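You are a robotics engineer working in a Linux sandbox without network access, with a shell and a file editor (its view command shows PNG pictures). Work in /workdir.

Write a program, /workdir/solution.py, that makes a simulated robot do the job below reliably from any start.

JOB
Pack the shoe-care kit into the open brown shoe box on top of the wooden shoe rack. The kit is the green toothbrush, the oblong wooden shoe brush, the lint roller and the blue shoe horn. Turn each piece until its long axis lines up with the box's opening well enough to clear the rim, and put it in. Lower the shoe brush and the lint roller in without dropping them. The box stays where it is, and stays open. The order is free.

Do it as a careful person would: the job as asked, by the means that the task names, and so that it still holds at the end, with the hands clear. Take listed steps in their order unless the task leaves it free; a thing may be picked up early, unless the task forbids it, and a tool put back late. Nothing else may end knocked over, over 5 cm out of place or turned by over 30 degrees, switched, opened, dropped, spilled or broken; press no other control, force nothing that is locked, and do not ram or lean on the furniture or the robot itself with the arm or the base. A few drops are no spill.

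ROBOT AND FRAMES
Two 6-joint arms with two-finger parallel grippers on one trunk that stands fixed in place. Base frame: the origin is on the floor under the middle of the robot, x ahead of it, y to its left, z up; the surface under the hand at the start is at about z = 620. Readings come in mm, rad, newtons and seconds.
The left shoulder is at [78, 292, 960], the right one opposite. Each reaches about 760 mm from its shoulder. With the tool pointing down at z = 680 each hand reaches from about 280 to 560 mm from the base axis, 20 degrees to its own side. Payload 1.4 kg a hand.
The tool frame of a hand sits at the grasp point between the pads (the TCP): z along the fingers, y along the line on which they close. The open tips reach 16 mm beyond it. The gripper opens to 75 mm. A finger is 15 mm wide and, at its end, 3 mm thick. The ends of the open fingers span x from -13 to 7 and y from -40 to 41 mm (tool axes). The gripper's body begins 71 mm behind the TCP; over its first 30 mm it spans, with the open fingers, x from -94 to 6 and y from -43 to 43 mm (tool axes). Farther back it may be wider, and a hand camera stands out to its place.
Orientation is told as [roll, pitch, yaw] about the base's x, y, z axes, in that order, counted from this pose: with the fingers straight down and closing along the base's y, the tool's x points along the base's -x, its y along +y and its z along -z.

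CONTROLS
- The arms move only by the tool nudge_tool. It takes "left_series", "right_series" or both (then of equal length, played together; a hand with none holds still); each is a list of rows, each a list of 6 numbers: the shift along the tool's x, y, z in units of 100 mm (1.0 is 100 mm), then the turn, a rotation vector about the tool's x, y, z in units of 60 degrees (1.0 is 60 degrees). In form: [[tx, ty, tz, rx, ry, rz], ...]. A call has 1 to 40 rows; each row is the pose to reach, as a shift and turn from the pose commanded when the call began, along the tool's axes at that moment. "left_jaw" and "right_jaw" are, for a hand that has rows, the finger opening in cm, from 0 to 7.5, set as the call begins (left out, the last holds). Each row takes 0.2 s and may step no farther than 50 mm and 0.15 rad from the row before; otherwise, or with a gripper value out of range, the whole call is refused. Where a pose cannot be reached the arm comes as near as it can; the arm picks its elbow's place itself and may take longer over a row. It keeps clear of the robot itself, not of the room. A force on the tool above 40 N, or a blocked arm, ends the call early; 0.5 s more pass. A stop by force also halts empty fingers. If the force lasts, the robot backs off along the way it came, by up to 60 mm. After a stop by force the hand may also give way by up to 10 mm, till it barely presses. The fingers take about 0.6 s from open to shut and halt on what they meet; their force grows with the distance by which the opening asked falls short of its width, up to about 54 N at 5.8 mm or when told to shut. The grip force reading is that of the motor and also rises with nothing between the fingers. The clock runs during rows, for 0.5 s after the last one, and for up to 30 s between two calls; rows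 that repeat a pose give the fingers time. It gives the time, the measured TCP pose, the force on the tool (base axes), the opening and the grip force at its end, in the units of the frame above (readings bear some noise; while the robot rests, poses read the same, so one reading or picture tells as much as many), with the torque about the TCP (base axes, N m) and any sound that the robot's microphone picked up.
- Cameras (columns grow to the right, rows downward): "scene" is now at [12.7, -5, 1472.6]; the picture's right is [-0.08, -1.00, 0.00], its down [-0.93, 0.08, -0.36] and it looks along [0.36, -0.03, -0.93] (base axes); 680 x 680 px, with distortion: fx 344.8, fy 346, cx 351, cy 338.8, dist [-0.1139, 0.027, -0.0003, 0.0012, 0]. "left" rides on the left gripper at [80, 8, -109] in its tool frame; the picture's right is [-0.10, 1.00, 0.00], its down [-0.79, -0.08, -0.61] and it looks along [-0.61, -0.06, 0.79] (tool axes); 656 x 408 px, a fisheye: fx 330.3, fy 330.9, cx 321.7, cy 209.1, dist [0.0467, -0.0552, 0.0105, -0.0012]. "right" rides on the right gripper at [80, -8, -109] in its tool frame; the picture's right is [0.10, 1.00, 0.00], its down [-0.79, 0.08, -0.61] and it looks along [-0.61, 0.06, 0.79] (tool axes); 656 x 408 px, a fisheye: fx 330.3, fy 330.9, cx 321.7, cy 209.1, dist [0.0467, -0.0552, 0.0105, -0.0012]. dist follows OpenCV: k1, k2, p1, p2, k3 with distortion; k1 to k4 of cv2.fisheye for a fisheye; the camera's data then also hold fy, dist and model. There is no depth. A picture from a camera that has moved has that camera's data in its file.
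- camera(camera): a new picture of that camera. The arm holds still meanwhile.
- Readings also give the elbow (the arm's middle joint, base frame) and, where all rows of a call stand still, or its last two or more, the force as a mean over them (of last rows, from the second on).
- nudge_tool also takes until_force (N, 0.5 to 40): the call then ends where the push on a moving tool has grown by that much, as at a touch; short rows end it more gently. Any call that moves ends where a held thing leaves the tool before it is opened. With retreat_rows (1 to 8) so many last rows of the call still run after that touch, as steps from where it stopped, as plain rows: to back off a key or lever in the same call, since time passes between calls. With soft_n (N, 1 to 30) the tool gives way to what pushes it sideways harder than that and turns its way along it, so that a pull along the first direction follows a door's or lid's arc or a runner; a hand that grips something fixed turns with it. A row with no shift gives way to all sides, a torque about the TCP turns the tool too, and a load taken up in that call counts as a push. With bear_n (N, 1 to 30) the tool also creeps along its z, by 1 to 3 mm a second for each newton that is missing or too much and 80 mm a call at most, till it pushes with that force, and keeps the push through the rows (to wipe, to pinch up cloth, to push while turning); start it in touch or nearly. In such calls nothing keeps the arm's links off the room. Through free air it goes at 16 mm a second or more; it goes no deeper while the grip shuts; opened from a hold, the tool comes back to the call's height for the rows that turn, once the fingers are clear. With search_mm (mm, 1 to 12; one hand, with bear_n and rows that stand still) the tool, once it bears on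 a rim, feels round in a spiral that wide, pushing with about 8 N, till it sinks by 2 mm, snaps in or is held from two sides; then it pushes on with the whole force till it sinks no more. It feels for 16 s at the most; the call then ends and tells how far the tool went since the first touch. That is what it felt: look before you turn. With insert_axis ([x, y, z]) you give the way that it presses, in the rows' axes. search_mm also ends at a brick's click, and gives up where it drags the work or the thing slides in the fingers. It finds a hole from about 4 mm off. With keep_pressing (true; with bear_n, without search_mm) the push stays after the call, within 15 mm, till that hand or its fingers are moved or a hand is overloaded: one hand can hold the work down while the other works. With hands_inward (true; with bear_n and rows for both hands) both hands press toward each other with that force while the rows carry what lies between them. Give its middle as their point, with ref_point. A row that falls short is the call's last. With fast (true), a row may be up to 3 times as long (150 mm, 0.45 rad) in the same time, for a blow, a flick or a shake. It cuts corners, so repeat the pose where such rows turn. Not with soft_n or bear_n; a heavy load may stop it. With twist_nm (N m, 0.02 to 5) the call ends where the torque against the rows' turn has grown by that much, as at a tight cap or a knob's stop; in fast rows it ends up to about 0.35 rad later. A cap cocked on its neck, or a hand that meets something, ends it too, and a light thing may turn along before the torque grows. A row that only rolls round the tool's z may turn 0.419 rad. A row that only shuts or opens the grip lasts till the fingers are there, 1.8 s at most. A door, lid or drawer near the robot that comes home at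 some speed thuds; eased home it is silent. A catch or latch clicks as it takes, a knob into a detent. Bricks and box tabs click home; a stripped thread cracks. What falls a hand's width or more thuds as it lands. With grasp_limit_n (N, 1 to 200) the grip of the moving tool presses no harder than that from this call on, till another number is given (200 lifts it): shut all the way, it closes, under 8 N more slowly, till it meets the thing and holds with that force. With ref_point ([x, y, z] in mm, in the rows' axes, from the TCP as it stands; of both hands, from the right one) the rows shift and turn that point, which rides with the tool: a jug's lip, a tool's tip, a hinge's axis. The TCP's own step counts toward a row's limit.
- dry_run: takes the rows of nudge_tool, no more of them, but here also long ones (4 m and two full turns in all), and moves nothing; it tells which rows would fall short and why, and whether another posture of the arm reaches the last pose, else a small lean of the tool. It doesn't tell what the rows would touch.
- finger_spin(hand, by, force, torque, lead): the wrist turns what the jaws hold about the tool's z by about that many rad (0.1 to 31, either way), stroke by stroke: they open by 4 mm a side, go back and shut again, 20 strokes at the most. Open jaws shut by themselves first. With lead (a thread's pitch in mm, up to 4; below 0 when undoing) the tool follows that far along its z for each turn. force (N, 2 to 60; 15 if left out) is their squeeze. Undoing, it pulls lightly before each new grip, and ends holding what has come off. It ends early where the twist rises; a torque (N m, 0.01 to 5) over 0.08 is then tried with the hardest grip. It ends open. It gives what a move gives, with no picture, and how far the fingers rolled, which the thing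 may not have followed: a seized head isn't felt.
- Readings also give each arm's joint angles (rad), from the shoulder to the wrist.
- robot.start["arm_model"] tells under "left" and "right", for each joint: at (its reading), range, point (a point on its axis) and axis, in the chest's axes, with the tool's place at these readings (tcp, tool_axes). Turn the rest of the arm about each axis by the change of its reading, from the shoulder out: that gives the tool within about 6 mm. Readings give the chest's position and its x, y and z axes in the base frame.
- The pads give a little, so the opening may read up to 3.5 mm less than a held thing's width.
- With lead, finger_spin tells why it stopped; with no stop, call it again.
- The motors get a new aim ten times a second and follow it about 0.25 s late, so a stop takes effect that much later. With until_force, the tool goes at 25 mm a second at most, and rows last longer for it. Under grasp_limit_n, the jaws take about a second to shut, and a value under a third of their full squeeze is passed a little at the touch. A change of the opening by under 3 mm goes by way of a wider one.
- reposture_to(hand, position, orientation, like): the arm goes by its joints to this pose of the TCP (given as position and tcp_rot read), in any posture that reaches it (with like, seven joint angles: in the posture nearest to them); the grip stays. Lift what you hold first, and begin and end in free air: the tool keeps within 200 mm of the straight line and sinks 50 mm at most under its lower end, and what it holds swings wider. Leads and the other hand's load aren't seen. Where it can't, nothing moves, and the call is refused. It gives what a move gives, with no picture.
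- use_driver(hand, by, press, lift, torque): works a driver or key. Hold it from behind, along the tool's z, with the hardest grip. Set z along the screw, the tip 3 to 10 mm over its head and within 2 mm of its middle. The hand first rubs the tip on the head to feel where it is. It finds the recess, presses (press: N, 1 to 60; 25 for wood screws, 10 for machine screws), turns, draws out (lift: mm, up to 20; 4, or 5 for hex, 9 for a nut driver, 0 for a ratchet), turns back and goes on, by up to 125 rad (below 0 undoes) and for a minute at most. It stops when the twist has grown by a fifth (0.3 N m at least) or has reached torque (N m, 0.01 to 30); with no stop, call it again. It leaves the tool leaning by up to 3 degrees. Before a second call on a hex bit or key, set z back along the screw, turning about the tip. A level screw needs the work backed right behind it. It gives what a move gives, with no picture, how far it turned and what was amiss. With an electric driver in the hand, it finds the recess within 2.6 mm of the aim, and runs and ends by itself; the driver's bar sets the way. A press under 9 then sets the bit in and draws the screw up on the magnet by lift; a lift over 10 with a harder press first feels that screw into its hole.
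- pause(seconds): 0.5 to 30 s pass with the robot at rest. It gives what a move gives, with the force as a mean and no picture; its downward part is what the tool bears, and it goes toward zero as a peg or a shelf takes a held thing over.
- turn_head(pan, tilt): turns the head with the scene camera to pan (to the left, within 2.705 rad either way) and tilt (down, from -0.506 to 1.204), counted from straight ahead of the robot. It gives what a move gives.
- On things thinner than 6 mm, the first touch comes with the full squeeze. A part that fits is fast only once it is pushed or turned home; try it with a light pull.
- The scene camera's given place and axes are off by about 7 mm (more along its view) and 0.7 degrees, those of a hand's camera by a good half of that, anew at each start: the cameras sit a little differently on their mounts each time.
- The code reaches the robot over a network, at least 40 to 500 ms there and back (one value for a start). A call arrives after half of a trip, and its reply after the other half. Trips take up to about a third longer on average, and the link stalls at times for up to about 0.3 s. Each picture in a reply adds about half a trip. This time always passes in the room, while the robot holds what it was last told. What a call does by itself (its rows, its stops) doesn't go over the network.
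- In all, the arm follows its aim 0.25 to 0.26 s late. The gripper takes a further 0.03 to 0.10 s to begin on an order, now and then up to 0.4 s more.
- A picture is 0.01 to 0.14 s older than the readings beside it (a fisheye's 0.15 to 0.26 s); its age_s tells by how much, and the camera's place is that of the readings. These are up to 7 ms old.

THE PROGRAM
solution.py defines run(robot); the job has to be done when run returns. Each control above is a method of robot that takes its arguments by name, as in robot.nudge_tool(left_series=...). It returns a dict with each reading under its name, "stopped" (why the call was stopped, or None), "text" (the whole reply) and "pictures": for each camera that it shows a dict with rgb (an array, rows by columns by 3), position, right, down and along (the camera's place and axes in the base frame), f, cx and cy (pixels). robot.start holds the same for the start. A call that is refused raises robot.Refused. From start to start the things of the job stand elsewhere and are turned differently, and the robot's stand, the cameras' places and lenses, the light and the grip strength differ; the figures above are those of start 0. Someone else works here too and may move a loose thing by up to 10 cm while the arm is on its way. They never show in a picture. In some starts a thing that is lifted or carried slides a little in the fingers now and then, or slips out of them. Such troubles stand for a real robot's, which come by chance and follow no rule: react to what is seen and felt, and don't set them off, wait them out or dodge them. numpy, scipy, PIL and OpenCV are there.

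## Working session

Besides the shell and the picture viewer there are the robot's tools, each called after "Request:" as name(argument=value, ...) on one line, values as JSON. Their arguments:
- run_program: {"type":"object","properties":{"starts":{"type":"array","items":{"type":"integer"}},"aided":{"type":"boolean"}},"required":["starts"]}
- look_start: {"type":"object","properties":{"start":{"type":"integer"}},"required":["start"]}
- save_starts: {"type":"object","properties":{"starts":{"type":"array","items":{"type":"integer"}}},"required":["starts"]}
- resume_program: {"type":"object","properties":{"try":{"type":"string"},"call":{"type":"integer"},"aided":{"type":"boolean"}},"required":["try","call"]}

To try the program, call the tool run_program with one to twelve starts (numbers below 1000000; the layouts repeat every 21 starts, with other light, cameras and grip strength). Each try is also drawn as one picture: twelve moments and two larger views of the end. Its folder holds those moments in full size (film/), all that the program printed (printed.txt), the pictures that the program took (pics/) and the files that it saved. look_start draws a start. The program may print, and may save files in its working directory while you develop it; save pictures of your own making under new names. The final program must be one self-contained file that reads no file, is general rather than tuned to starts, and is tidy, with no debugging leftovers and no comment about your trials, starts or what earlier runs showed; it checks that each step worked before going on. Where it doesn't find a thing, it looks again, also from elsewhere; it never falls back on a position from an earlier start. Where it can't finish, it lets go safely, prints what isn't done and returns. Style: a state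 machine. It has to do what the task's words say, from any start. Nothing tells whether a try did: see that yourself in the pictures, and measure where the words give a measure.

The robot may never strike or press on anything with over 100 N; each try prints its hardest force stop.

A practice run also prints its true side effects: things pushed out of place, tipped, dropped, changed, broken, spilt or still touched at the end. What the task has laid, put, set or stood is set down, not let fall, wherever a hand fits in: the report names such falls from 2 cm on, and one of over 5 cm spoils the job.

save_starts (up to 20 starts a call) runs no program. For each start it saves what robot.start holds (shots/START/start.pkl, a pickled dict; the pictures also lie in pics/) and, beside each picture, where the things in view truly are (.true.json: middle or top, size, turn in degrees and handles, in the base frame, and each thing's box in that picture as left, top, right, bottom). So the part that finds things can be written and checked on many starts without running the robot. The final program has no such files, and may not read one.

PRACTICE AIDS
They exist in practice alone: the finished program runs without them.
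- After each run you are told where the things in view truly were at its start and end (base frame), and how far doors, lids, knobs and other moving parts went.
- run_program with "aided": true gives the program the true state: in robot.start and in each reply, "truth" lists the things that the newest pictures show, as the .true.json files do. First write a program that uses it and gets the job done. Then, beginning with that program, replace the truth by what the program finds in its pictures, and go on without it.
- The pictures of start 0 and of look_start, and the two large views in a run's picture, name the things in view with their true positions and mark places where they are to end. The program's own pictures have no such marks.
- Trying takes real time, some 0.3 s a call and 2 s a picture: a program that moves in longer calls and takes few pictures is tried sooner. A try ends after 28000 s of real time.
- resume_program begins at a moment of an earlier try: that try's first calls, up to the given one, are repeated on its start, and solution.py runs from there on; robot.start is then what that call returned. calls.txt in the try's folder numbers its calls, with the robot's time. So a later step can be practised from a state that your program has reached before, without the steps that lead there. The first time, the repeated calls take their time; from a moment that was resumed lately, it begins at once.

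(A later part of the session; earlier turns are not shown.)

```bash
cd /workdir && cat dev/p4.py
```

```text
# -------------------------------------------------------------------------------------- planning

FINGER_LEVELS = [(15, 3, (-4, 6)), (2, 5, (-14, 6)), (-13, 7, (-24, 5)), (-26, 12, (-48, -22, 2)),
                 (-39, 18, (-68, -34, 0)), (-56, 27, (-88, -60, -32, -4))]     # z, thickness, x
FINGER_BALLS = np.array([[x, side * thickness / 2, z, thickness / 2]
                         for z, thickness, xs in FINGER_LEVELS for x in xs for side in (-1, 1)])
BODY_BALLS = np.array([[x, y, -83, 16] for x in (-86, -60, -33, -7) for y in (-32, 32)]
                      + [[-84, 0, -103, 14], [-44, 0, -120, 33], [-44, 0, -155, 35], [20, 0, -135, 16],
                         [55, 0, -135, 16]], float)
CAMERA_BALLS = np.array([[86, 0, -117, 23], [86, 16, -117, 23]], float)
SAFE_HEIGHT = RIM + 55                      # of an empty hand that passes over the box
STANDOFF = 45.0                             # the hand closes in on a grip from so far back
SLACK, WITHDRAWAL = 14.0, 16.0              # to let go, it opens so much and draws back so far


def finger_balls(poses, opening):
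    """Centres and radii of balls that cover the fingers, for each tool pose."""
    spread = np.multiply.outer(np.asarray(opening) / 2, np.sign(FINGER_BALLS[:, :3]) * [0, 1, 0])
    return carry(poses, FINGER_BALLS[:, :3] + spread), FINGER_BALLS[:, 3]


def hand_balls(arm, poses, opening):
    """For each tool pose, the reach left to spare and balls that cover the hand and the wrist motor."""
    spare, points, axes = arm.solve(poses)
    wrist, axis, across = points[:, 4, None], axes[:, 4, None], axes[:, 3, None]
    angles = np.arange(8)[:, None] * np.pi / 4
    motor = wrist + 101 * axis + 36 * (np.cos(angles) * across + np.sin(angles) * np.cross(axis, across))
    body = np.vstack([BODY_BALLS, CAMERA_BALLS * [1, arm.side, 1, 1]])
    centres, radii = finger_balls(poses, opening)
    return spare, (np.concatenate([centres, carry(poses, body[:, :3]), motor], axis=1),
                   np.r_[radii, body[:, 3], np.zeros(8)])


def piece_balls(piece, poses):
    return carry(poses, piece.centres), piece.radii


def room_gap(scene, balls):
    """The gap to the wall behind the rack, to what stands beside the rack, and to the robot's front."""
    centres, radii = balls
    x, y, z = np.moveaxis(local(scene.rack, centres), -1, 0)
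    beside = np.maximum(RACK_HALF[1] + 150 - np.abs(y), z - 200)
    return (np.minimum.reduce([RACK_HALF[0] + 10 - x, beside, centres[..., 0] - 140]) - radii).min(axis=-1)


def box_gap(scene, balls, inside=False):
    """The gap to the box, for balls that are to stay outside it, or else within its opening."""
    centres, radii = balls
    level = -beyond(scene.box, BOX_HALF - CARD, centres) if inside else beyond(scene.box, BOX_HALF, centres)
    height = centres[..., 2] - RIM
    gaps = np.hypot(np.maximum(level, 0), np.maximum(height, 0)) + np.minimum(np.maximum(level, height), 0)
    return (gaps - radii).min(axis=-1)


def gap_between(balls, others, dimensions=3):
    """The gap to a set of fixed balls, in space or as seen from above."""
    mine, theirs = balls[0][..., :dimensions], others[0][:, :dimensions]
    squares = (mine ** 2).sum(axis=-1)[..., None] - 2 * mine @ theirs.T + (theirs ** 2).sum(axis=-1)
    return (np.sqrt(np.abs(squares)) - balls[1][:, None] - others[1]).min(axis=(-1, -2))


def strain(value, good, bad):
    """0 for a good value, 1 for the worst that will do, and more beyond that."""
    return np.maximum((good - value) / (good - bad), 0)


def total(strains):
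    return sum(each ** 2 + 10 * np.maximum(each - 1, 0) for each in strains)


def minimise(cost, low, high, start=None):
    """The cheapest parameters within these bounds that an evolving swarm finds, or those near a start."""
    draws = np.random.default_rng(0)
    trials = draws.uniform(low, high, (1500, len(low))) if start is None else start[None]
    for spread in (0.2, 0.14, 0.1, 0.07, 0.05, 0.03, 0.02, 0.01)[0 if start is None else 4:]:
        best = trials[np.argsort(cost(trials))[:20]]
        changes = draws.standard_normal((400, len(low))) * (draws.random((400, len(low))) < 0.5)
        children = best[draws.integers(len(best), size=400)] + spread * (high - low) * changes
        trials = np.vstack([best, np.clip(children, low, high)])
    return trials[cost(trials).argmin()]


def leaning(spin, roll, pitch):
    """Tool poses at the origin that are spun about the vertical, then leant across and along."""
    outer = np.multiply.outer
    return (pose_of(turn=outer(spin, UP)) @ pose_of(turn=outer(roll, [1, 0, 0]))
            @ pose_of(turn=outer(pitch, [0, 1, 0])) @ FINGERS_DOWN)


class Plan:
    """How one arm grips a piece and where it lays it in the box.

    A grip is the x along the piece, the hand's roll and pitch, and the room beside each finger. A
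    spot is the piece's x and y in the box, its turn from the box's length, the hand's roll and the
    piece's slope. With a lane of 1 or -1, the piece keeps to that half of the box.
    """

    SPOT_RANGE = np.array([70, 75, 30 * DEG, 42 * DEG, 9 * DEG])

    def __init__(self, scene, arm, piece, lane, flip, end):
        self.scene, self.arm, self.piece = scene, arm, piece
        self.lane, self.flip, self.end = lane, flip, end
        self.grip = self.spot = self.held = None
        self.cost = self.strain = np.inf

    def grip_poses(self, grips):
        """The tool poses of these grips, their openings, and the piece's poses in the tool frame."""
        piece = self.piece
        station, roll, pitch, room = grips.T
        width = piece.width(station)
        centre = carry(piece.pose, np.outer(station, [1, 0, 0]))
        centre[:, 2] = TOP + (piece.tip_height + 14 if piece.tall else 5)

        def tool(roll):
            poses = shifted(leaning(heading(piece.pose) + self.flip * np.pi, roll, pitch), centre)
            if piece.tall:
                return drawn_back(poses, 2)
            tips = (width / 2 + 2) * np.abs(np.sin(roll)) + 5 * np.abs(np.sin(pitch))
            return drawn_back(poses, 16 - ((5 - tips) / -poses[:, 2, 2])[:, None])

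        return tool(roll), np.minimum(width + 2 * room, 75), np.linalg.inv(tool(0 * roll)) @ piece.pose

    def grip_strains(self, grips):
        scene, piece = self.scene, self.piece
        station, roll, pitch, room = grips.T
        poses, opening, held = self.grip_poses(grips)
        strains = [strain(room, 12, 4), np.abs(station - piece.grips[1]) / 80,
                   np.abs(roll) / piece.roll_limit(station), np.abs(pitch) / (45 * DEG)]
        if piece.missed and not piece.tall:
            strains.append(0.9 * ramp(np.abs(roll), 0, 6 * DEG))
        near = drawn_back(poses, STANDOFF)
        spares, rooms, boxes = [], [], []
        for each in (poses, near, raised(near, SAFE_HEIGHT)):
            spare, balls = hand_balls(self.arm, each, opening)
            spares.append(spare)
            rooms.append(room_gap(scene, balls))
            boxes.append(box_gap(scene, balls))
        strains += [strain(np.min(spares, axis=0), 40, 8), strain(np.min(rooms, axis=0), 30, 6),
                    strain(np.min(boxes, axis=0), 22, 3)]
        for other in scene.pieces:
            if other is not piece and other.pose is not None and not other.packed:
                centres, radii = piece_balls(other, other.pose)
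                if np.linalg.norm(centres - piece.pose[:3, 3], axis=1).min() < 200:
                    gaps = [gap_between(finger_balls(drawn_back(poses, back), opening), (centres, radii))
                            for back in (0, STANDOFF / 2)]
                    strains.append(strain(np.min(gaps, axis=0), 10, -4))
        thick = piece.radii > piece.width(piece.grips[1]) / 2 + 8
        if thick.any():
            head = carry(piece.pose, piece.centres[thick]), piece.radii[thick]
            strains.append(strain(gap_between(finger_balls(poses, piece.width(station)), head), 14, 2))
        return strains, held, piece.width(station)

    def spot_poses(self, spots, held):
        """The tool's poses and the piece's when it is set down at these spots."""
        along, across, turn, roll, slope = spots.T
        level = np.arctan(held[..., 2, 0] / held[..., 0, 0])
        poses = leaning(heading(self.scene.box) + self.end * np.pi + turn, roll, level + slope)
        lying = poses @ held
        underside = (lying[:, 2, :3] @ self.piece.shape.points.T).min(axis=1) + lying[:, 2, 3]
        fingertip = 16 * poses[:, 2, 2] - self.piece.width(self.piece.grips[1]) / 2 * np.abs(poses[:, 2, 1])
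        shift = carry(self.scene.box, np.stack([along, across, 0 * along], axis=1)) - lying[:, :3, 3]
        shift[:, 2] = FLOOR - np.minimum(underside, fingertip)
        return shifted(poses, shift), shifted(lying, shift)

    def spot_strains(self, spots, held, width):
        scene, piece = self.scene, self.piece
        poses, lying = self.spot_poses(spots, held)
        body = piece_balls(piece, lying)
        fall = lying[:, 2, 3] - FLOOR + piece.shape.points[:, 2].min()
        strains = [strain(box_gap(scene, body, inside=True), 24, 6), strain(fall, 3, 16),
                   np.abs(spots[:, 4]) / (12 * DEG), np.abs(spots[:, 3]) / (70 * DEG)]
        if len(piece.lies) > 1:
            strains.append(np.abs(lying[:, 2, 1:3]).min(axis=1) / np.sin(32 * DEG))
        spares, rooms, boxes = [], [], []
        for each in (poses, drawn_back(poses, WITHDRAWAL), shifted(poses, (RIM + 40 - FLOOR) * UP)):
            spare, balls = hand_balls(self.arm, each, width + SLACK)
            spares.append(spare)
            rooms.append(room_gap(scene, balls))
            boxes.append(box_gap(scene, balls, inside=True))
        strains += [strain(np.min(spares, axis=0), 40, 8), strain(np.min(rooms, axis=0), 30, 6),
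                    strain(np.min(boxes, axis=0), 20, 4)]
        across = local(scene.box, body[0])[..., 1]
        if self.lane:
            strains.append(strain((self.lane * across - piece.radii).min(axis=1), 8, -16))
        if not piece.tall:
            strains.append(0.45 * ramp(np.abs(across).mean(axis=1), 70, 0))
        for other in scene.pieces:
            if other.packed and other is not piece:
                theirs = piece_balls(other, other.pose)
                gap = gap_between(body, theirs, 2)
                if other.tall:
                    strains += [strain(gap, 12, -3),
                                strain(gap_between(finger_balls(poses, width + SLACK), theirs), 6, -4)]
                else:
                    strains.append(0.6 * ramp(gap, 6, -45))
        return strains

    def optimise(self):
        """Settle grip and spot together, or only the spot once the piece is held. Returns the plan."""
        if self.held is not None:
            def strains(spots):
                return self.spot_strains(spots, self.held, self.arm.opening)
            found = self.spot = minimise(lambda trials: total(strains(trials)),
                                         -self.SPOT_RANGE, self.SPOT_RANGE, self.spot)
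        else:
            def strains(trials):
                first, held, width = self.grip_strains(trials[:, :4])
                return first + self.spot_strains(trials[:, 4:], held, width)
            lean = np.array([1.15 * self.piece.roll_limit(self.piece.grips[0]), 40 * DEG])
            found = minimise(lambda trials: total(strains(trials)),
                             np.r_[self.piece.grips[0], -lean, 4, -self.SPOT_RANGE],
                             np.r_[self.piece.grips[2], lean, 13, self.SPOT_RANGE],
                             None if self.grip is None else np.r_[self.grip, self.spot])
            self.grip, self.spot = found[:4], found[4:]
        result = strains(found[None])
        self.cost, self.strain = total(result)[0], np.max(result)
        return self

    @property
    def grip_pose(self):
        return self.grip_poses(self.grip[None])[0][0]

    @property
    def grip_opening(self):
        return self.grip_poses(self.grip[None])[1][0]

    @property
    def spot_pose(self):
        return self.spot_poses(self.spot[None], self.held)[0][0]


def cheapest(plans):
    return min(plans, key=lambda plan: plan.cost)


def plan_in_lane(scene, arms, piece, lane):
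    """The best plan of the arm on the piece's side, or of either arm if that one is hard put to it."""
    plans = []
    for arm in sorted(arms, key=lambda arm: -arm.side * piece.pose[1, 3]):
        plans += [Plan(scene, arm, piece, lane, flip, end).optimise() for flip in (0, 1) for end in (0, 1)]
        if cheapest(plans).strain < 0.9:
            break
    return cheapest(plans)


def plan_for(scene, arms, piece):
    """The best plan for the piece. The first tall piece leaves the second the lane that suits both."""
    rivals = [other for other in scene.pieces if other.tall and not other.packed and other is not piece]
    if not (piece.tall and rivals):
        return plan_in_lane(scene, arms, piece, 0)

    def joint_cost(plan):
        return plan.cost + sum(plan_in_lane(scene, arms, rival, -plan.lane).cost
                               for rival in rivals if rival.pose is not None)

    return min((plan_in_lane(scene, arms, piece, lane) for lane in (-1, 1)), key=joint_cost)


def way_strains(scene, arm, way, held=None):
    """The strains along a way outside the box. A held (piece, pose) should also stay over the rack."""
    spare, balls = hand_balls(arm, way, arm.opening)
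    strains = [strain(spare, 12, -12)]
    for each in [balls] + ([piece_balls(held[0], way @ held[1])] if held else []):
        strains += [strain(room_gap(scene, each), 35, 2), strain(box_gap(scene, each), 25, 2)]
    if held:
        middle = carry(way @ held[1], held[0].middle)[:, 0]
        strains.append(0.7 * ramp(beyond(scene.rack, RACK_HALF, middle), -60, 10))
    return strains


def route(scene, arm, goal, held=None):
    """Poses that lead to the goal clear of the room and the box: straight, or drawn in and up."""
    start = arm.pose
    options = [(0.0, [goal])]
    for back, up in itertools.product((0, 35, 70, 120), (0, 40)):
        vias = [shifted(pose, [-back, 0, up]) for pose in (start, goal)]
        middle = tool_pose((stance_of(vias[0]) + stance_of(vias[1])) / 2)
        options += [((back + up) / 600, [middle, goal]), ((back + up) / 400, vias + [goal])]

    def cost(option):
        costs = total(way_strains(scene, arm, way_through([start] + option[1], 12.0), held))
        return option[0] + costs.max() + costs.mean()

    return min(options, key=cost)[1]
```

```bash
cd /workdir && cat dev/p5.py; cat dev/vs.py; cat dev/wrap.py
```

```text
# --------------------------------------------------------------------------------- state machine

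class State(enum.Enum):
    SURVEY = enum.auto()        # find the rack, the box and the pieces; calibrate the hands
    CHOOSE = enum.auto()        # choose the next piece and plan for it
    SEARCH = enum.auto()        # look everywhere for a piece whose place isn't known
    APPROACH = enum.auto()      # go over the piece and look
    DESCEND = enum.auto()       # bring the open fingers round it
    GRIP = enum.auto()
    LIFT = enum.auto()
    CARRY = enum.auto()         # turn it along the box, over its spot
    LOWER = enum.auto()         # lower it till it touches
    RELEASE = enum.auto()
    CONFIRM = enum.auto()       # see that it lies in the box
    PUT_BACK = enum.auto()      # set a held piece down where it came from
    BACK_OFF = enum.auto()      # open the hand and take it up out of the way
    INSPECT = enum.auto()       # take the hands away and look the job over
    DONE = enum.auto()


HEAD_POSES = [(0.0, 1.1), (0.0, 1.2), (0.25, 1.05), (-0.25, 1.05)]     # pan and tilt
MOST_TRIES = 8                              # for each piece


def displacement(piece, before, after):
    return np.linalg.norm(carry(after, piece.centres) - carry(before, piece.centres), axis=1).max()


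class Packer:
    """The job's states. Each is a method that does its step, checks it and names the next state."""

    def __init__(self, robot):
        self.robot, self.scene = robot, Scene()
        self.arms = [Arm(robot, "left"), Arm(robot, "right")]
        self.piece = self.plan = self.origin = None
        self.lowerings = 0

    def run(self):
        state = State.SURVEY
        while state is not State.DONE:
            state = getattr(self, state.name.lower())()
        left_out = [piece.name for piece in self.scene.pieces if not piece.packed]
        print("Not packed: " + ", ".join(left_out) + "." if left_out else "The kit is packed.")

    # ---- moves and looks that several states share

    @property
    def arm(self):
        return self.plan.arm

    @property
    def ready_arms(self):
        """The arms that have been calibrated against the rack and the box."""
        return [arm for arm in self.arms if arm.wood is not None]

    @property
    def load(self):
        return None if self.plan.held is None else (self.piece, self.plan.held)

    def travel(self, arm, goal, load=None):
        for other in self.arms:
            if other is not arm:
                self.park(other)
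        return arm.move(*route(self.scene, arm, goal, load), step=22.0 if load else 32.0)

    def park(self, arm):
        if not arm.parked:
            goal = tool_pose([280, arm.side * 410, 960, 0, 0, 0])
            way = [goal] if self.scene.rack is None else route(self.scene, arm, goal)
            arm.parked = arm.move(*way, step=40.0) or arm.move(goal)

    def head_views(self):
        for arm in self.arms:
            self.park(arm)
        for pan, tilt in HEAD_POSES:
            self.robot.turn_head(pan=pan, tilt=tilt)
            view = self.scene.head_view(self.robot.camera(camera="scene")["pictures"]["scene"])
            if view is not None:
                yield view

    def side_views(self, arm):
        """Views of the arm's half of the rack, from one lookout after another."""
        x, y, _ = self.scene.rack[:3, 3]
        for back, out, height, spin in [(125, 230, 950, 0), (60, 260, 890, -1.2), (90, 200, 900, 0.4)]:
            if self.travel(arm, tool_pose([x - back, y + arm.side * out, height, 0, 0, arm.side * spin])):
                view = self.scene.hand_view(arm)
                if view.sure:
                    yield view

    def box_views(self, arm):
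        """Views into the box, from one lookout after another."""
        x, y, _ = self.scene.box[:3, 3]
        for spin in (0.0, -1.3):
            stance = [min(x - 20, 410), y + arm.side * 30, 850, -arm.side * 0.1, -0.1, arm.side * spin]
            if self.travel(arm, tool_pose(stance)):
                yield self.scene.hand_view(arm)

    def still_there(self, shaded=False):
        """Look whether the piece lies where the plan has it, and follow it if it is a little off.

        A piece shaded by the hand counts as there unless it shows somewhere else.
        """
        piece, before = self.piece, self.piece.pose
        view = self.scene.hand_view(self.arm)
        if not self.scene.track(view, piece):
            seen = self.scene.search(view, piece)
            piece.pose = seen.pose if seen.score > CERTAIN else before if shaded else None
        return piece.pose is not None and displacement(piece, before, piece.pose) < 20

    def holding(self):
        return self.arm.opening > 0.45 * self.piece.width(self.plan.grip[0])

    def look_at_load(self):
        """Look where the box is and how the piece sits in the fingers, which it may slide in."""
        view = self.scene.hand_view(self.arm, self.load)
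        held = self.scene.held_pose(view, self.piece, self.arm.pose, self.plan.held)
        if held is not None:
            self.plan.held = held

    def over(self, pose):
        """The tool pose raised until the held piece is well over the rim."""
        lowest = carry(pose @ self.plan.held, self.piece.shape.points)[:, 2].min()
        return shifted(pose, max(RIM + 40 - lowest, 0) * UP)

    def lost_hold(self):
        print(f"The {self.piece.name} has slipped out of the fingers.")
        self.piece.pose = self.plan.held = None
        self.piece.missed = True
        return State.BACK_OFF

    def let_go(self, surface):
        """Open the fingers round the piece, which rests on this surface, and take the hand away."""
        arm = self.arm
        arm.ease_off()
        self.piece.pose = self.piece.settled(arm.pose @ self.plan.held, surface)
        self.plan.held = None
        opening = arm.opening + SLACK
        if not arm.set_jaw(opening):
            arm.set_jaw(opening)
        arm.move(drawn_back(arm.pose, WITHDRAWAL), step=8.0)
        return arm.move(raised(arm.pose, SAFE_HEIGHT + 10), step=20.0)

    # ---- the states

    def survey(self):
        scene = self.scene
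        view = next(self.head_views(), None)
        if view is None:
            print("The shoe rack and the box aren't to be seen.")
            return State.DONE
        for piece in scene.pieces:
            seen = scene.search(view, piece)
            piece.pose = seen.pose if seen.score > LIKELY else None
        for arm in self.arms:
            arm.fit_mount()
            view = next(self.side_views(arm), None)
            if view is None:
                continue
            arm.fit_mount()
            for piece in scene.pieces:
                if piece.pose is not None and arm.side * (piece.pose - scene.box)[1, 3] > 0:
                    if not scene.track(view, piece):
                        piece.pose = None
        return State.CHOOSE

    def choose(self):
        waiting = [piece for piece in self.scene.pieces if not piece.packed and piece.tries < MOST_TRIES]
        if not (self.ready_arms and waiting):
            return State.INSPECT
        self.piece = next((piece for piece in waiting if piece.pose is None), None)
        if self.piece is not None:
            return State.SEARCH
        plans = []
        for piece in waiting:
            plans.append(plan_for(self.scene, self.ready_arms, piece))
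            if plans[-1].strain < 1:
                break
        self.plan = min(plans, key=lambda plan: plan.strain)
        self.piece = self.plan.piece
        if self.plan.strain > 1.5:
            print("There is no safe way to pack: " + ", ".join(piece.name for piece in waiting) + ".")
            return State.INSPECT
        self.piece.tries += 1
        return State.APPROACH

    def search(self):
        scene, piece = self.scene, self.piece
        views = [itertools.islice(self.head_views(), 1)]
        for arm in sorted(self.ready_arms, key=lambda arm: arm.parked):
            views += [self.side_views(arm), self.box_views(arm)]
        best = Sighting()
        for seen in (scene.search(view, piece, inside)
                     for view in itertools.chain(*views) for inside in (False, True)):
            best = max(best, seen, key=lambda each: each.score)
            if best.score > CERTAIN:
                break
        piece.tries += 1
        if best.score > LIKELY:
            piece.pose, piece.packed = best.pose, scene.in_box(piece, best.pose)
        else:
            print(f"The {piece.name} isn't to be found.")
            piece.tries = MOST_TRIES
        return State.CHOOSE

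    def approach(self):
        arm, plan = self.arm, self.plan
        arm.set_jaw(75)
        if not self.travel(arm, raised(drawn_back(plan.grip_pose, STANDOFF), SAFE_HEIGHT)):
            return State.BACK_OFF
        limit = max(plan.strain, 1) + 0.2
        if not self.still_there() or plan.optimise().strain > limit:
            return State.CHOOSE
        return State.DESCEND

    def descend(self):
        arm, plan = self.arm, self.plan
        near = drawn_back(plan.grip_pose, STANDOFF)
        arm.set_jaw(plan.grip_opening)
        if not (arm.move(raised(near, SAFE_HEIGHT), within=5.0) and arm.feel_to(near) and self.still_there()):
            return State.BACK_OFF
        goal = plan.grip_pose
        if not (arm.move(drawn_back(goal, STANDOFF - 5), within=4.0)
                and arm.feel_to(drawn_back(goal, 0 if self.piece.tall else 10), 12.0)
                and self.still_there(shaded=True)):
            return State.BACK_OFF
        goal = plan.grip_pose
        along, across, _ = np.abs(local(goal, arm.pose[:3, 3]))
        if across > plan.grip[3] + 3 or along > 20:
            return State.BACK_OFF
        if not self.piece.tall and arm.touch_down(goal) > 7:
            return State.BACK_OFF
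        return State.GRIP

    def grip(self):
        arm, plan = self.arm, self.plan
        width = self.piece.width(plan.grip[0])
        if not (arm.set_jaw(0) and 0.6 * width < arm.opening < width + 9):
            self.piece.pose, self.piece.missed = None, True
            return State.BACK_OFF
        slide = local(self.piece.pose, arm.pose[:3, 3])[0] - local(self.piece.pose, plan.grip_pose[:3, 3])[0]
        plan.held = plan.grip_poses(plan.grip[None])[2][0] @ pose_of([-slide, 0, 0])
        plan.spot, self.origin, self.lowerings = None, arm.pose, 0
        return State.LIFT

    def lift(self):
        arm, top = self.arm, self.over(self.origin)
        asides = [np.zeros(3)] + [20 * np.array([np.cos(a), np.sin(a), 0]) for a in np.arange(8) * np.pi / 4]

        def cost(aside):
            way = way_through([self.origin, shifted(top, aside)], 12.0)
            return total(way_strains(self.scene, arm, way, self.load)).mean() + 0.02 * aside.any()

        lifted = arm.move(shifted(top, min(asides, key=cost)), step=14.0)
        if not self.holding():
            return self.lost_hold()
        if not lifted:
            return State.PUT_BACK
        self.look_at_load()
        return State.CARRY

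    def carry(self):
        arm, plan = self.arm, self.plan
        self.lowerings += 1
        if self.lowerings > 4 or plan.optimise().strain > 1.5:
            return State.PUT_BACK
        arrived = self.travel(arm, self.over(plan.spot_pose), self.load)
        if not self.holding():
            return self.lost_hold()
        self.look_at_load()
        if arrived and plan.optimise().strain <= 1.5:
            return State.LOWER
        plan.spot = None
        return State.CARRY

    def lower(self):
        arm, plan = self.arm, self.plan
        down = (arm.move(self.over(plan.spot_pose), within=5.0)
                and arm.feel_to(shifted(plan.spot_pose, 50 * UP)))
        if down and self.holding():
            self.look_at_load()
            down = (plan.optimise().strain <= 1.5
                    and arm.move(shifted(plan.spot_pose, 42 * UP), step=10.0, within=5.0)
                    and arm.feel_to(shifted(plan.spot_pose, 22 * UP), 11.0)
                    and arm.touch_down(plan.spot_pose) < 24)
        if not self.holding():
            return self.lost_hold()
        if down:
            return State.RELEASE
        arm.move(self.over(arm.pose), step=14.0)
        if not self.holding():
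            return self.lost_hold()
        self.look_at_load()
        return State.CARRY

    def release(self):
        return State.CONFIRM if self.let_go(FLOOR + 3) else State.BACK_OFF

    def confirm(self):
        scene, piece = self.scene, self.piece
        self.arm.set_jaw(75)
        view = scene.hand_view(self.arm)
        if not scene.track(view, piece):
            seen = scene.search(view, piece, inside=True)
            piece.pose = seen.pose if seen.score > LIKELY else None
        piece.packed = piece.pose is not None and scene.in_box(piece, piece.pose)
        return State.CHOOSE

    def put_back(self):
        arm = self.arm
        if arm.pose[2, 3] > RIM:
            overhang = np.linalg.norm(carry(self.plan.held, self.piece.shape.points), axis=1).max()
            arm.move(raised(arm.pose, RIM + 15 + overhang), step=14.0)      # clear however it may hang
            self.travel(arm, raised(self.origin, RIM + 15 + overhang), self.load)
        if arm.feel_to(shifted(self.origin, 15 * UP)):
            arm.touch_down(self.origin)
        self.let_go(TOP)
        return State.BACK_OFF

    def back_off(self):
        arm = self.arm
        if arm.pose[2, 3] < SAFE_HEIGHT - 15:
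            arm.set_jaw(max(arm.opening, self.piece.width(self.plan.grip[0]) + SLACK))
            arm.move(drawn_back(arm.pose, WITHDRAWAL), step=8.0)
            arm.move(raised(arm.pose, SAFE_HEIGHT + 10), step=20.0)
        arm.set_jaw(75)
        if self.piece.pose is not None:
            self.still_there()
        if self.piece.pose is not None:
            self.piece.packed = self.scene.in_box(self.piece, self.piece.pose)
        return State.CHOOSE

    def inspect(self):
        view = next(self.head_views(), None)
        for piece in self.scene.pieces:
            if view is not None and piece.packed:
                seen = self.scene.search(view, piece)
                if seen.score > CERTAIN and seen.score > self.scene.search(view, piece, inside=True).score:
                    piece.pose, piece.packed = seen.pose, False
                    return State.CHOOSE
        return State.DONE


def run(robot):
    Packer(robot).run()
# usage: vs.py RUN:n RUN:n ...  : overlays from several runs
import sys; sys.path.insert(0,'/workdir/dev')
import sol as S; from util import *
SH={s.name:s for s in(S.BOX,S.BRUSH,S.ROLLER,S.HORN,S.TOOTHBRUSH)}
_c={}
def load(run):
    if run not in _c:
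        _c.clear(); r='/workdir/runs/'+run
        _c[run]=pickle.load(open(r+'/log.pkl','rb')),pickle.load(open(r+'/views.pkl','rb'))
    return _c[run]
def view(run,n):
    log,V=load(run); d=[d for d in V if d['n']==n][0]
    (h,p),=log[d['n']][1]['pictures'].items()
    v=S.masked_view(p,d['mount'],d['opening']) if h!='scene' else S.View(p,d['pose'])
    v.pose=d['pose']; v.box=d['box']
    if d['wood'] is not None: v.set_cues(d['wood'])
    return h,v,d
if __name__=='__main__':
    ims=[]
    for a in sys.argv[1:]:
        run,n=a.split(':'); h,v,d=view(run,int(n))
        im=draw(S,v,[(S.RACK,d['rack']),(S.BOX,d['box'])]+[(SH[k.strip('?')],p) for k,p in d['items'].items() if p is not None])
        if h=='scene': im=cv2.resize(im[170:430,130:550],(656,408),interpolation=cv2.INTER_CUBIC)
        cv2.putText(im,a,(5,25),0,.7,(255,255,0),2); ims.append(im)
    sheet(ims,3)


# ======================================================================= DEV ONLY
import pickle as _pk, traceback as _tb, time as _time, builtins as _b
np.set_printoptions(suppress=True, linewidth=200, precision=1)
_LOG=[]; _TXT=[]; _T={}; _P=[None]; _N=[0]; _VIEWS=[]; _NOW=[0]
def _say(*a, loud=False):
    line=' '.join(str(x) for x in a); _TXT.append('[%d t%.0f] '%(_N[0],_NOW[0])+line)
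    if loud: _b.print(line)
def print(*a): _say(*a,loud=True)
class _Proxy:
    def __init__(s,r):
        s._r=r; s.start=r.start; s.Refused=r.Refused
        if 'arm_model' not in r.start or 'left' not in r.start['pictures'] or 'right' not in r.start['pictures']:
            _b.print('RESUMED',[k for k in('arm_model','chest position') if k in r.start])
            pics={h:r.camera(camera=h)['pictures'][h] for h in('left','right','scene')}
            s.start={**r.start,'pictures':pics}
            if 'arm_model' not in s.start: s.start['arm_model']=_MODEL
        _LOG.append(('start',s.start))
    def __getattr__(s,n):
        f=getattr(s._r,n)
        def g(**k):
            r=f(**k); _N[0]+=1; _NOW[0]=r.get('t',_NOW[0])
            for t in r.get('truth',[]): _T[t['name']]=t
            _LOG.append(('cam' if n=='camera' else n,r))
            if r.get('stopped'): _say('   STOP',r['stopped'][:150],[r[h+'_wrist_force'] for h in('left','right')])
            return r
        return g
def _v(p): 
    s=stance_of(p); return np.r_[s[:3],np.degrees(s[3:])].round().astype(int)
def _pp(p): return None if p is None else np.r_[p[:3,3],np.degrees(heading(p))].round().astype(int)
def _tr(name):
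    t=_T.get(name)
    return '' if t is None else 'truth %s %s tilt %s'%(t['centre'],t.get('yaw',0)+(90 if name=='shoe horn' else 0),t.get('tilt'))
def _wrap(cls,name,after):
    f=getattr(cls,name)
    def g(self,*a,**k):
        r=f(self,*a,**k); after(self,r,*a,**k); return r
    setattr(cls,name,g)
_wrap(Arm,'move',lambda s,r,*g,**k:_say('  move',s.name[0],len(g),_v(g[-1]),'ok' if r else 'FAIL','err',s.pose[:3,3]-g[-1][:3,3],'sag',s.sag[:3],'w',s.opening))
_wrap(Arm,'feel_to',lambda s,r,g,*a:_say('  feel',_v(g),'ok' if r else 'TOUCH','err',s.pose[:3,3]-g[:3,3],'w',s.opening))
_wrap(Arm,'touch_down',lambda s,r,g:_say('  touch',_v(g),'height %.1f'%r,'err',s.pose[:3,3]-g[:3,3],'press %.1f'%(s.reading[2,3]+s.sag[2]+(s.joint_rates(s.reading)@s.trail)[2]-s.command[2,3]),'w',s.opening))
_MOVES=[]
_f0=Arm.follow
def _fo(s,way,**k):
    c0,r0=s.command,s.reading; r=_f0(s,way,**k); rep=_LOG[-1][1]
    _MOVES.append(dict(n=_N[0],arm=s.name,ok=r,c0=c0,r0=r0,way=way,c1=s.command,r1=s.reading,q=rep[s.name+'_joint angles'],w=s.opening,k=k,true=s.pose,trail=s.trail,sag=s.sag)); return r
Arm.follow=_fo
_wrap(Arm,'set_jaw',lambda s,r,o:_say('  jaw %.0f ->'%o,s.opening))
_wrap(Arm,'learn',lambda s,r,sw,f,c:_say('  learn',(sw@f)[:3],np.degrees((sw@f)[3:])))
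def _hv(s,v,arm,held=None):
    _VIEWS.append(dict(n=_N[0],pose=v.pose,rack=s.rack,box=s.box,wood=arm.wood,mount=arm.mount,opening=arm.opening,items={},truth=dict(_T),reading=arm.reading,tool=arm.pose))
    if v.cues: _say('  view',arm.name[0],'sure' if v.sure else 'UNSURE','rack %.2f/%.2f'%support(v,RACK,s.rack),'box %.2f/%.2f'%support(v,BOX,s.box),_pp(s.box),_tr('shoe box'))
_wrap(Scene,'hand_view',_hv)
def _sv(s,v,pic):
    if v is None: return _say('  head view FAILED')
    _VIEWS.append(dict(n=_N[0],pose=v.pose,rack=s.rack,box=s.box,wood=v.wood_tone(s.rack),items={}))
    _say('  head rack',_pp(s.rack),'%.2f'%support(v,RACK,s.rack)[0],'box',_pp(s.box),'%.2f'%support(v,BOX,s.box)[0],_tr('shoe box'))
_wrap(Scene,'head_view',_sv)
def _tk(s,r,v,p):
    _VIEWS[-1]['items'][p.name]=p.pose
    _say('  track',p.name,bool(r),_pp(p.pose),'%.2f/%.2f'%support(v,p.shape,p.pose),_tr(p.name))
_wrap(Scene,'track',_tk)
def _se(s,r,v,p,inside=False):
    if r.pose is not None: _VIEWS[-1]['items'][p.name+'?'*(1+inside)]=r.pose
    _say('  search',p.name,'inside' if inside else '',_pp(r.pose),'%.2f/%.2f'%(r.score,r.shown),_tr(p.name))
_wrap(Scene,'search',_se)
def _hp(s,r,v,p,tool,held):
    q=held if r is None else r; _VIEWS[-1]['items'][p.name]=tool@q; d=twist_between(held,q)
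    _say('  held',p.name,'NONE' if r is None else '','change',d[:3],np.degrees(d[3:]),'%.2f/%.2f'%support(v,p.shape,tool@q),_pp(tool@q),_tr(p.name))
_wrap(Scene,'held_pose',_hp)
def _pl(pl):
    g,sp=pl.grip,pl.spot
    return '%s %s lane %d strain %.2f grip %s spot %s'%(pl.piece.name,pl.arm.name[0],pl.lane,pl.strain,np.r_[g[0],np.degrees(g[1:3]),g[3]].round(),None if sp is None else np.r_[sp[:2],np.degrees(sp[2:])].round())
_SEQ=[]
def _state(name):
    f=getattr(Packer,name)
    def g(s):
        _say(name.upper(),_pl(s.plan) if name in('approach','descend','lower','release') else '')
        r=f(s); _SEQ.append((name[:4] if name!='approach' else '|'+s.piece.name[-5:])); return r
    setattr(Packer,name,g)
for _s in State:
    if _s is not State.DONE: _state(_s.name.lower())
_run=run
def run(robot):
    t0=_time.time()
    try: _run(_Proxy(robot))
    except Exception: print(_tb.format_exc()[-1500:])
    print(' '.join(_SEQ).replace('desc grip lift carr lowe rele conf choo','OK'),'calls',_N[0],'t',_NOW[0],'real %.0f'%(_time.time()-t0))
    open('trace.txt','w').write('\n'.join(_TXT)+'\n')
    _pk.dump(_LOG,open('log.pkl','wb')); _pk.dump(_VIEWS,open('views.pkl','wb')); _pk.dump(_MOVES,open('moves.pkl','wb'))
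_MODEL={"left": {"at": [0.27576, 0.22375, 0.0, 1.52297, 1.39382, 1.56294, 0.27506], "range": [[-2.58309, 3.01942], [-1.53589, 2.05949], [0.0, 0.0], [0.03491, 3.05433], [-1.53589, 1.53589], [0.03491, 3.10669], [-2.05949, 2.05949]], "point": [[60.0, 300.0, -40.9], [79.2, 294.5, 0.0], [79.2, 294.5, 0.0], [135.6, 278.6, 257.4], [377.8, 210.0, 273.6], [415.9, 199.3, 199.6], [377.9, 209.8, 164.3]], "axis": [[0.0, 0.0, -1.0], [0.2723, 0.9622, 0.0], [0.0, 0.0, 0.0], [0.2723, 0.9622, 0.0], [0.2723, 0.9622, 0.0], [0.9622, -0.2723, 0.0009], [0.0013, 0.0078, 1.0]], "slides": [False, False, False, False, False, False, False], "tcp": [333.7, 208.8, 33.4], "tool_axes": [[-1.0, 0.0008, 0.0013], [0.0008, 1.0, -0.0078], [-0.0013, -0.0078, -1.0]]}, "right": {"at": [0.71995, 0.19268, 0.0, 1.50779, 1.43536, 1.56312, 0.71908], "range": [[-2.58309, 3.01942], [-1.53589, 2.05949], [0.0, 0.0], [0.03491, 3.05433], [-1.53589, 1.53589], [0.03491, 3.10669], [-2.05949, 2.05949]], "point": [[60.0, -300.0, -40.9], [75.0, -286.8, 0.0], [75.0, -286.8, 0.0], [113.0, -253.5, 259.1], [301.5, -88.2, 286.9], [331.6, -61.9, 213.2], [301.8, -87.6, 177.6]], "axis": [[0.0, 0.0, 1.0], [-0.6593, 0.7519, 0.0], [0.0, 0.0, 0.0], [-0.6593, 0.7519, 0.0], [-0.6593, 0.7519, 0.0], [-0.7519, -0.6593, -0.0058], [-0.0007, 0.0097, -1.0]], "slides": [False, False, False, False, False, False, False], "tcp": [257.7, -86.4, 46.7], "tool_axes": [[-1.0, -0.0009, 0.0007], [-0.0009, 1.0, 0.0097], [-0.0007, 0.0097, -1.0]]}}
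```

```bash
cd /workdir/dev && python vs.py 018_start2110:197 018_start2110:203 018_start2110:226 018_start2110:248 018_start2110:132 018_start2110:140 018_start2110:145 018_start2110:156 018_start2110:185
```

```text
(no output)
```

View /workdir/runs/018_start2110/film.png

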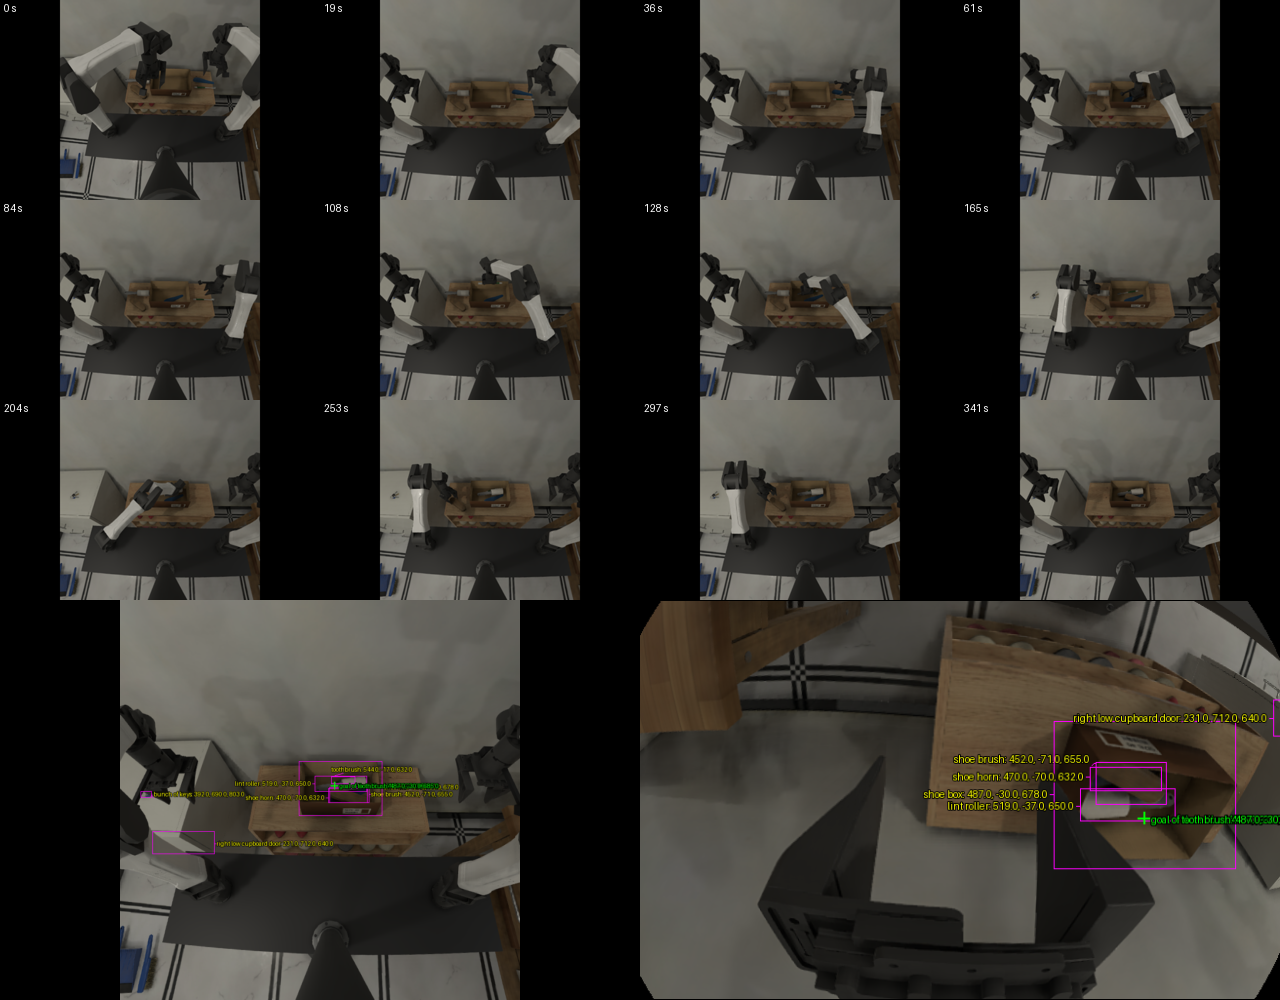

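View /tmp/a.png

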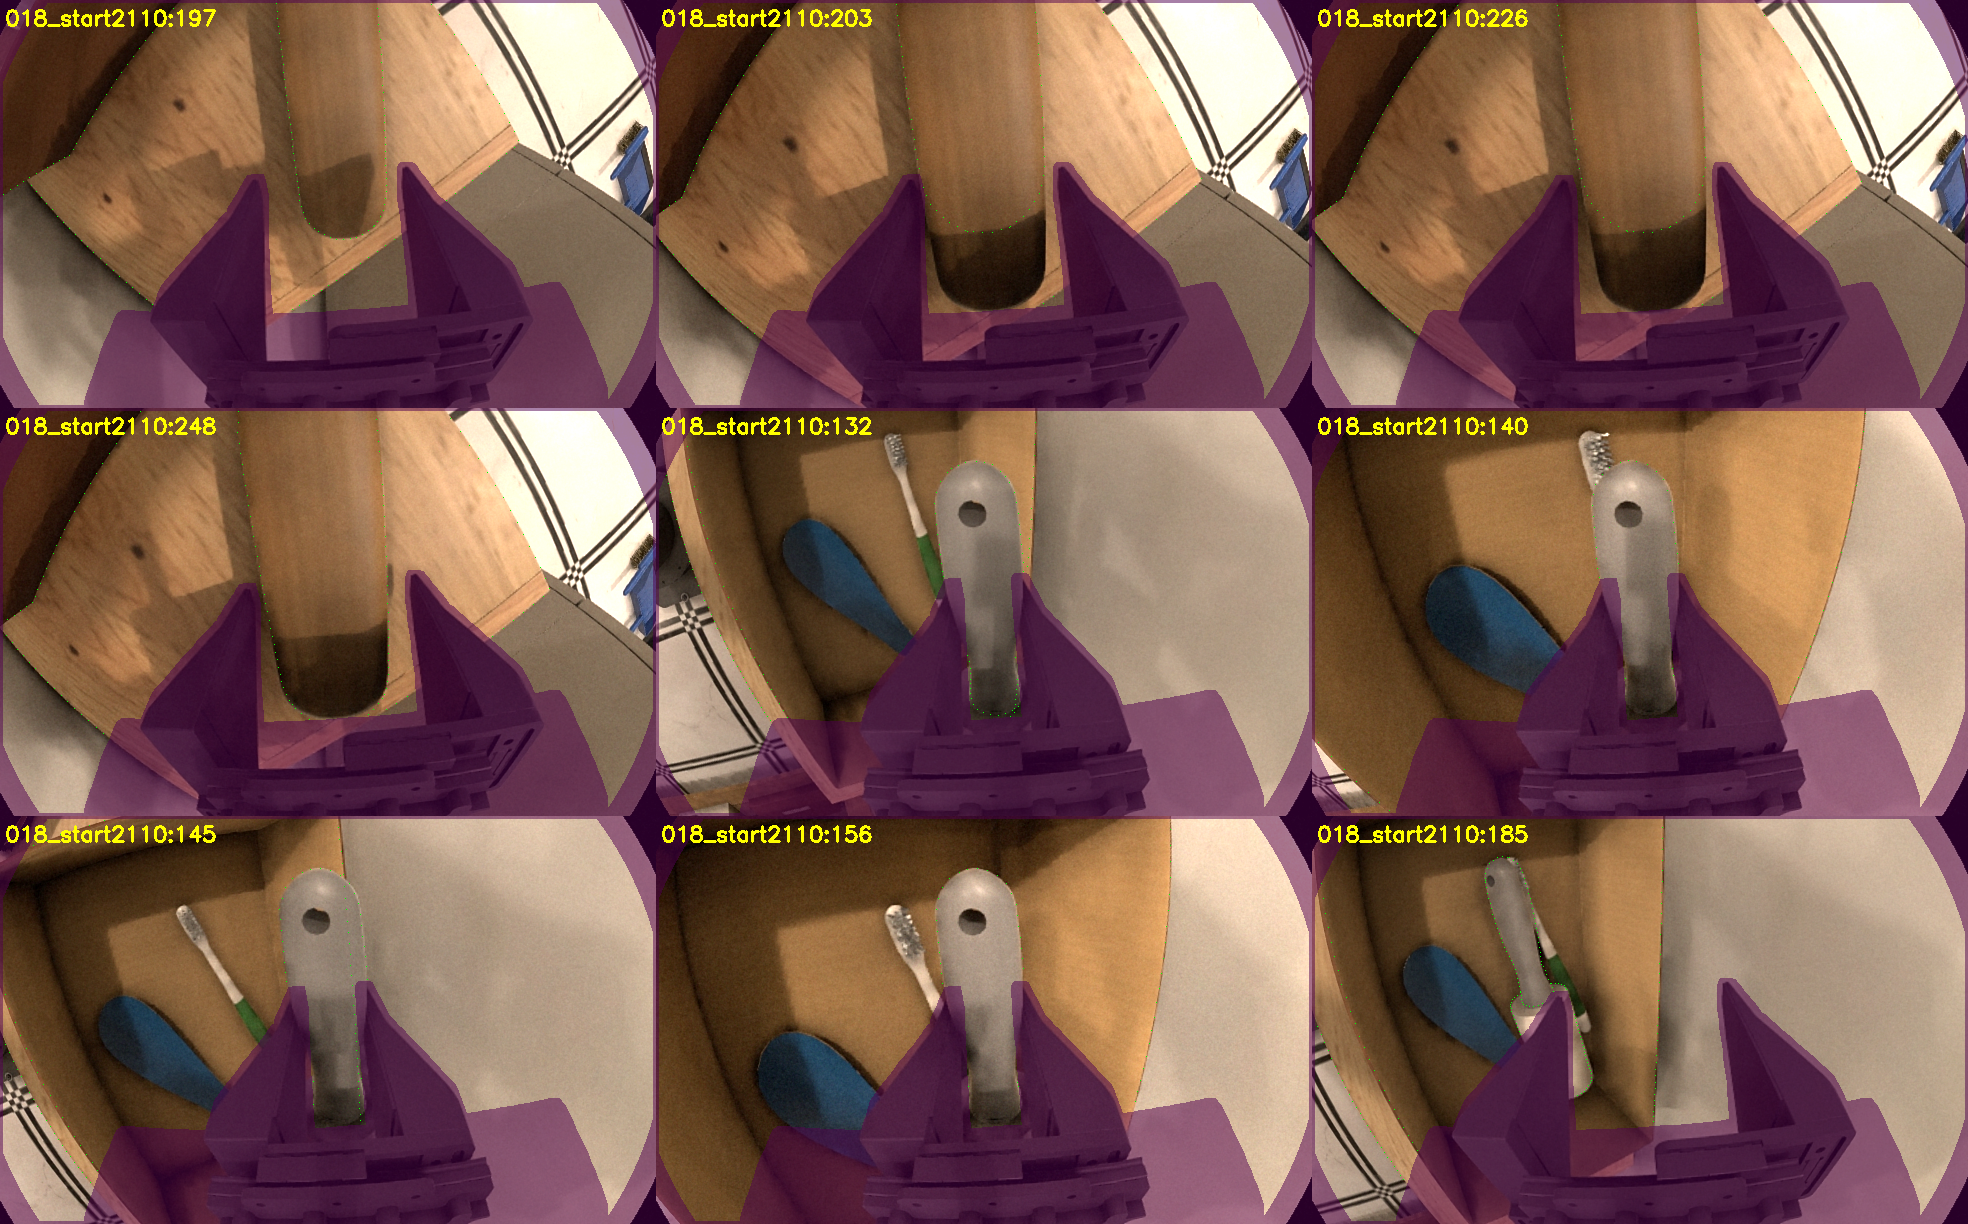

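```bash
cd /workdir/dev && ls; cat t41.py; cat util.py | head -60; cd ../runs; grep -h "held" 01[0-8]_*/trace.txt | awk '{print $4,$5}' | sort | uniq -c; nproc
```

```text
build.sh
e1.py
e2.py
e3.py
e4.py
e5.py
ed.py
edge.py
explib.py
fits.pkl
geo.py
inject.py
kin.py
p1.py
p2.py
p3.py
p4.py
p5.py
sol.py
t1.py
t10.py
t11.py
t12.py
t13.py
t2.py
t20.py
t21.py
t22.py
t23.py
t24.py
t25.py
t26.py
t27.py
t28.py
t29.py
t3.py
t30.py
t31.py
t32.py
t33.py
t34.py
t35.py
t36.py
t37.py
t38.py
t39.py
t4.py
t40.py
t41.py
t42.py
t43.py
t44.py
t5.py
t6.py
t7.py
t8.py
t9.py
util.py
views.pkl
vs.py
vw.py
wrap.py
import glob,re,sys,numpy as np
for f in sorted(sum((glob.glob('/workdir/runs/%s_*/trace.txt'%r) for r in sys.argv[1:]),[])):
    k=0
    for l in open(f):
        if l.rstrip().endswith('LIFT'): k=0
        m=re.search(r'held (.*?) +(NONE )?change \[(.*?)\] \[(.*?)\]',l)
        if m:
            k+=1; a=np.array(m[3].split(),float); b=np.array(m[4].split(),float)
            if m[2] or (k>1 and (abs(a[0])>5 or abs(b[1])>6)) or abs(a[0])>12 or abs(b[1])>9: print(f.split('/')[-2],k,l.strip()[:170])
import pickle,glob,numpy as np,cv2
np.set_printoptions(suppress=True,linewidth=170,precision=2)
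def draw(S,view,items,gain=None):
    im=view.picture['rgb']; im=np.clip(im*(gain or 105/im.mean()),0,255).astype(np.uint8).copy()
    im[view.free<.5]=im[view.free<.5]//2+np.uint8([40,0,40])
    for sh,pose in items:
        for u in S.outline(view,sh,pose).pixels: im[int(round(u[1])),int(round(u[0]))]=(0,255,0)
    return im
def sheet(ims,cols,path='/tmp/a.png',scale=1):
    h=max(i.shape[0] for i in ims);w=max(i.shape[1] for i in ims);rows=-(-len(ims)//cols); o=np.zeros((rows*h,cols*w,3),np.uint8)
    for k,i in enumerate(ims): o[k//cols*h:k//cols*h+i.shape[0],k%cols*w:k%cols*w+i.shape[1]]=i
    if scale!=1: o=cv2.resize(o,None,fx=scale,fy=scale,interpolation=cv2.INTER_AREA if scale<1 else cv2.INTER_CUBIC)
    cv2.imwrite(path,o[...,::-1])
def read_pose(S,r,h):
    p=S.pose_of(r[h+'_position']); p[:3,:3]=S.Rotation.from_euler('xyz',r[h+'_tcp_rot']).as_matrix(); return p@S.FINGERS_DOWN
def true_pose(S,t):
    c=list(t['centre'])
    if t['name']=='shoe box': c[2]=620
    return S.pose_of(c,[0,0,np.radians(t['yaw']+(90 if t['name']=='shoe horn' else 0))])
def pics(path):
    log=pickle.load(open(path,'rb')); out=[]
    for tag,r in log:
        if tag=='cam':
            (h,p),=r['pictures'].items(); out.append((h,p,last))
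        elif isinstance(r,dict) and 'left_position' in r: last=r
    return log[0][1],out
NAMES=('shoe box','shoe brush','lint roller','shoe horn','toothbrush')
def truths(S,path):
    T={}
    for tag,r in pickle.load(open(path,'rb')):
        for t in (r.get('truth',[]) if isinstance(r,dict) else []):
            if t['name'] in NAMES and t['name'] not in T: T[t['name']]=true_pose(S,t)
    return T
def perr(S,a,b,per=360):
    e=S.twist_between(b,a); return np.r_[e[:2],(np.degrees(e[5])+per/2)%per-per/2].round().astype(int)
    242 lint roller
    227 shoe brush
    235 shoe horn
      2 stopped in
    235 toothbrush change
2
```

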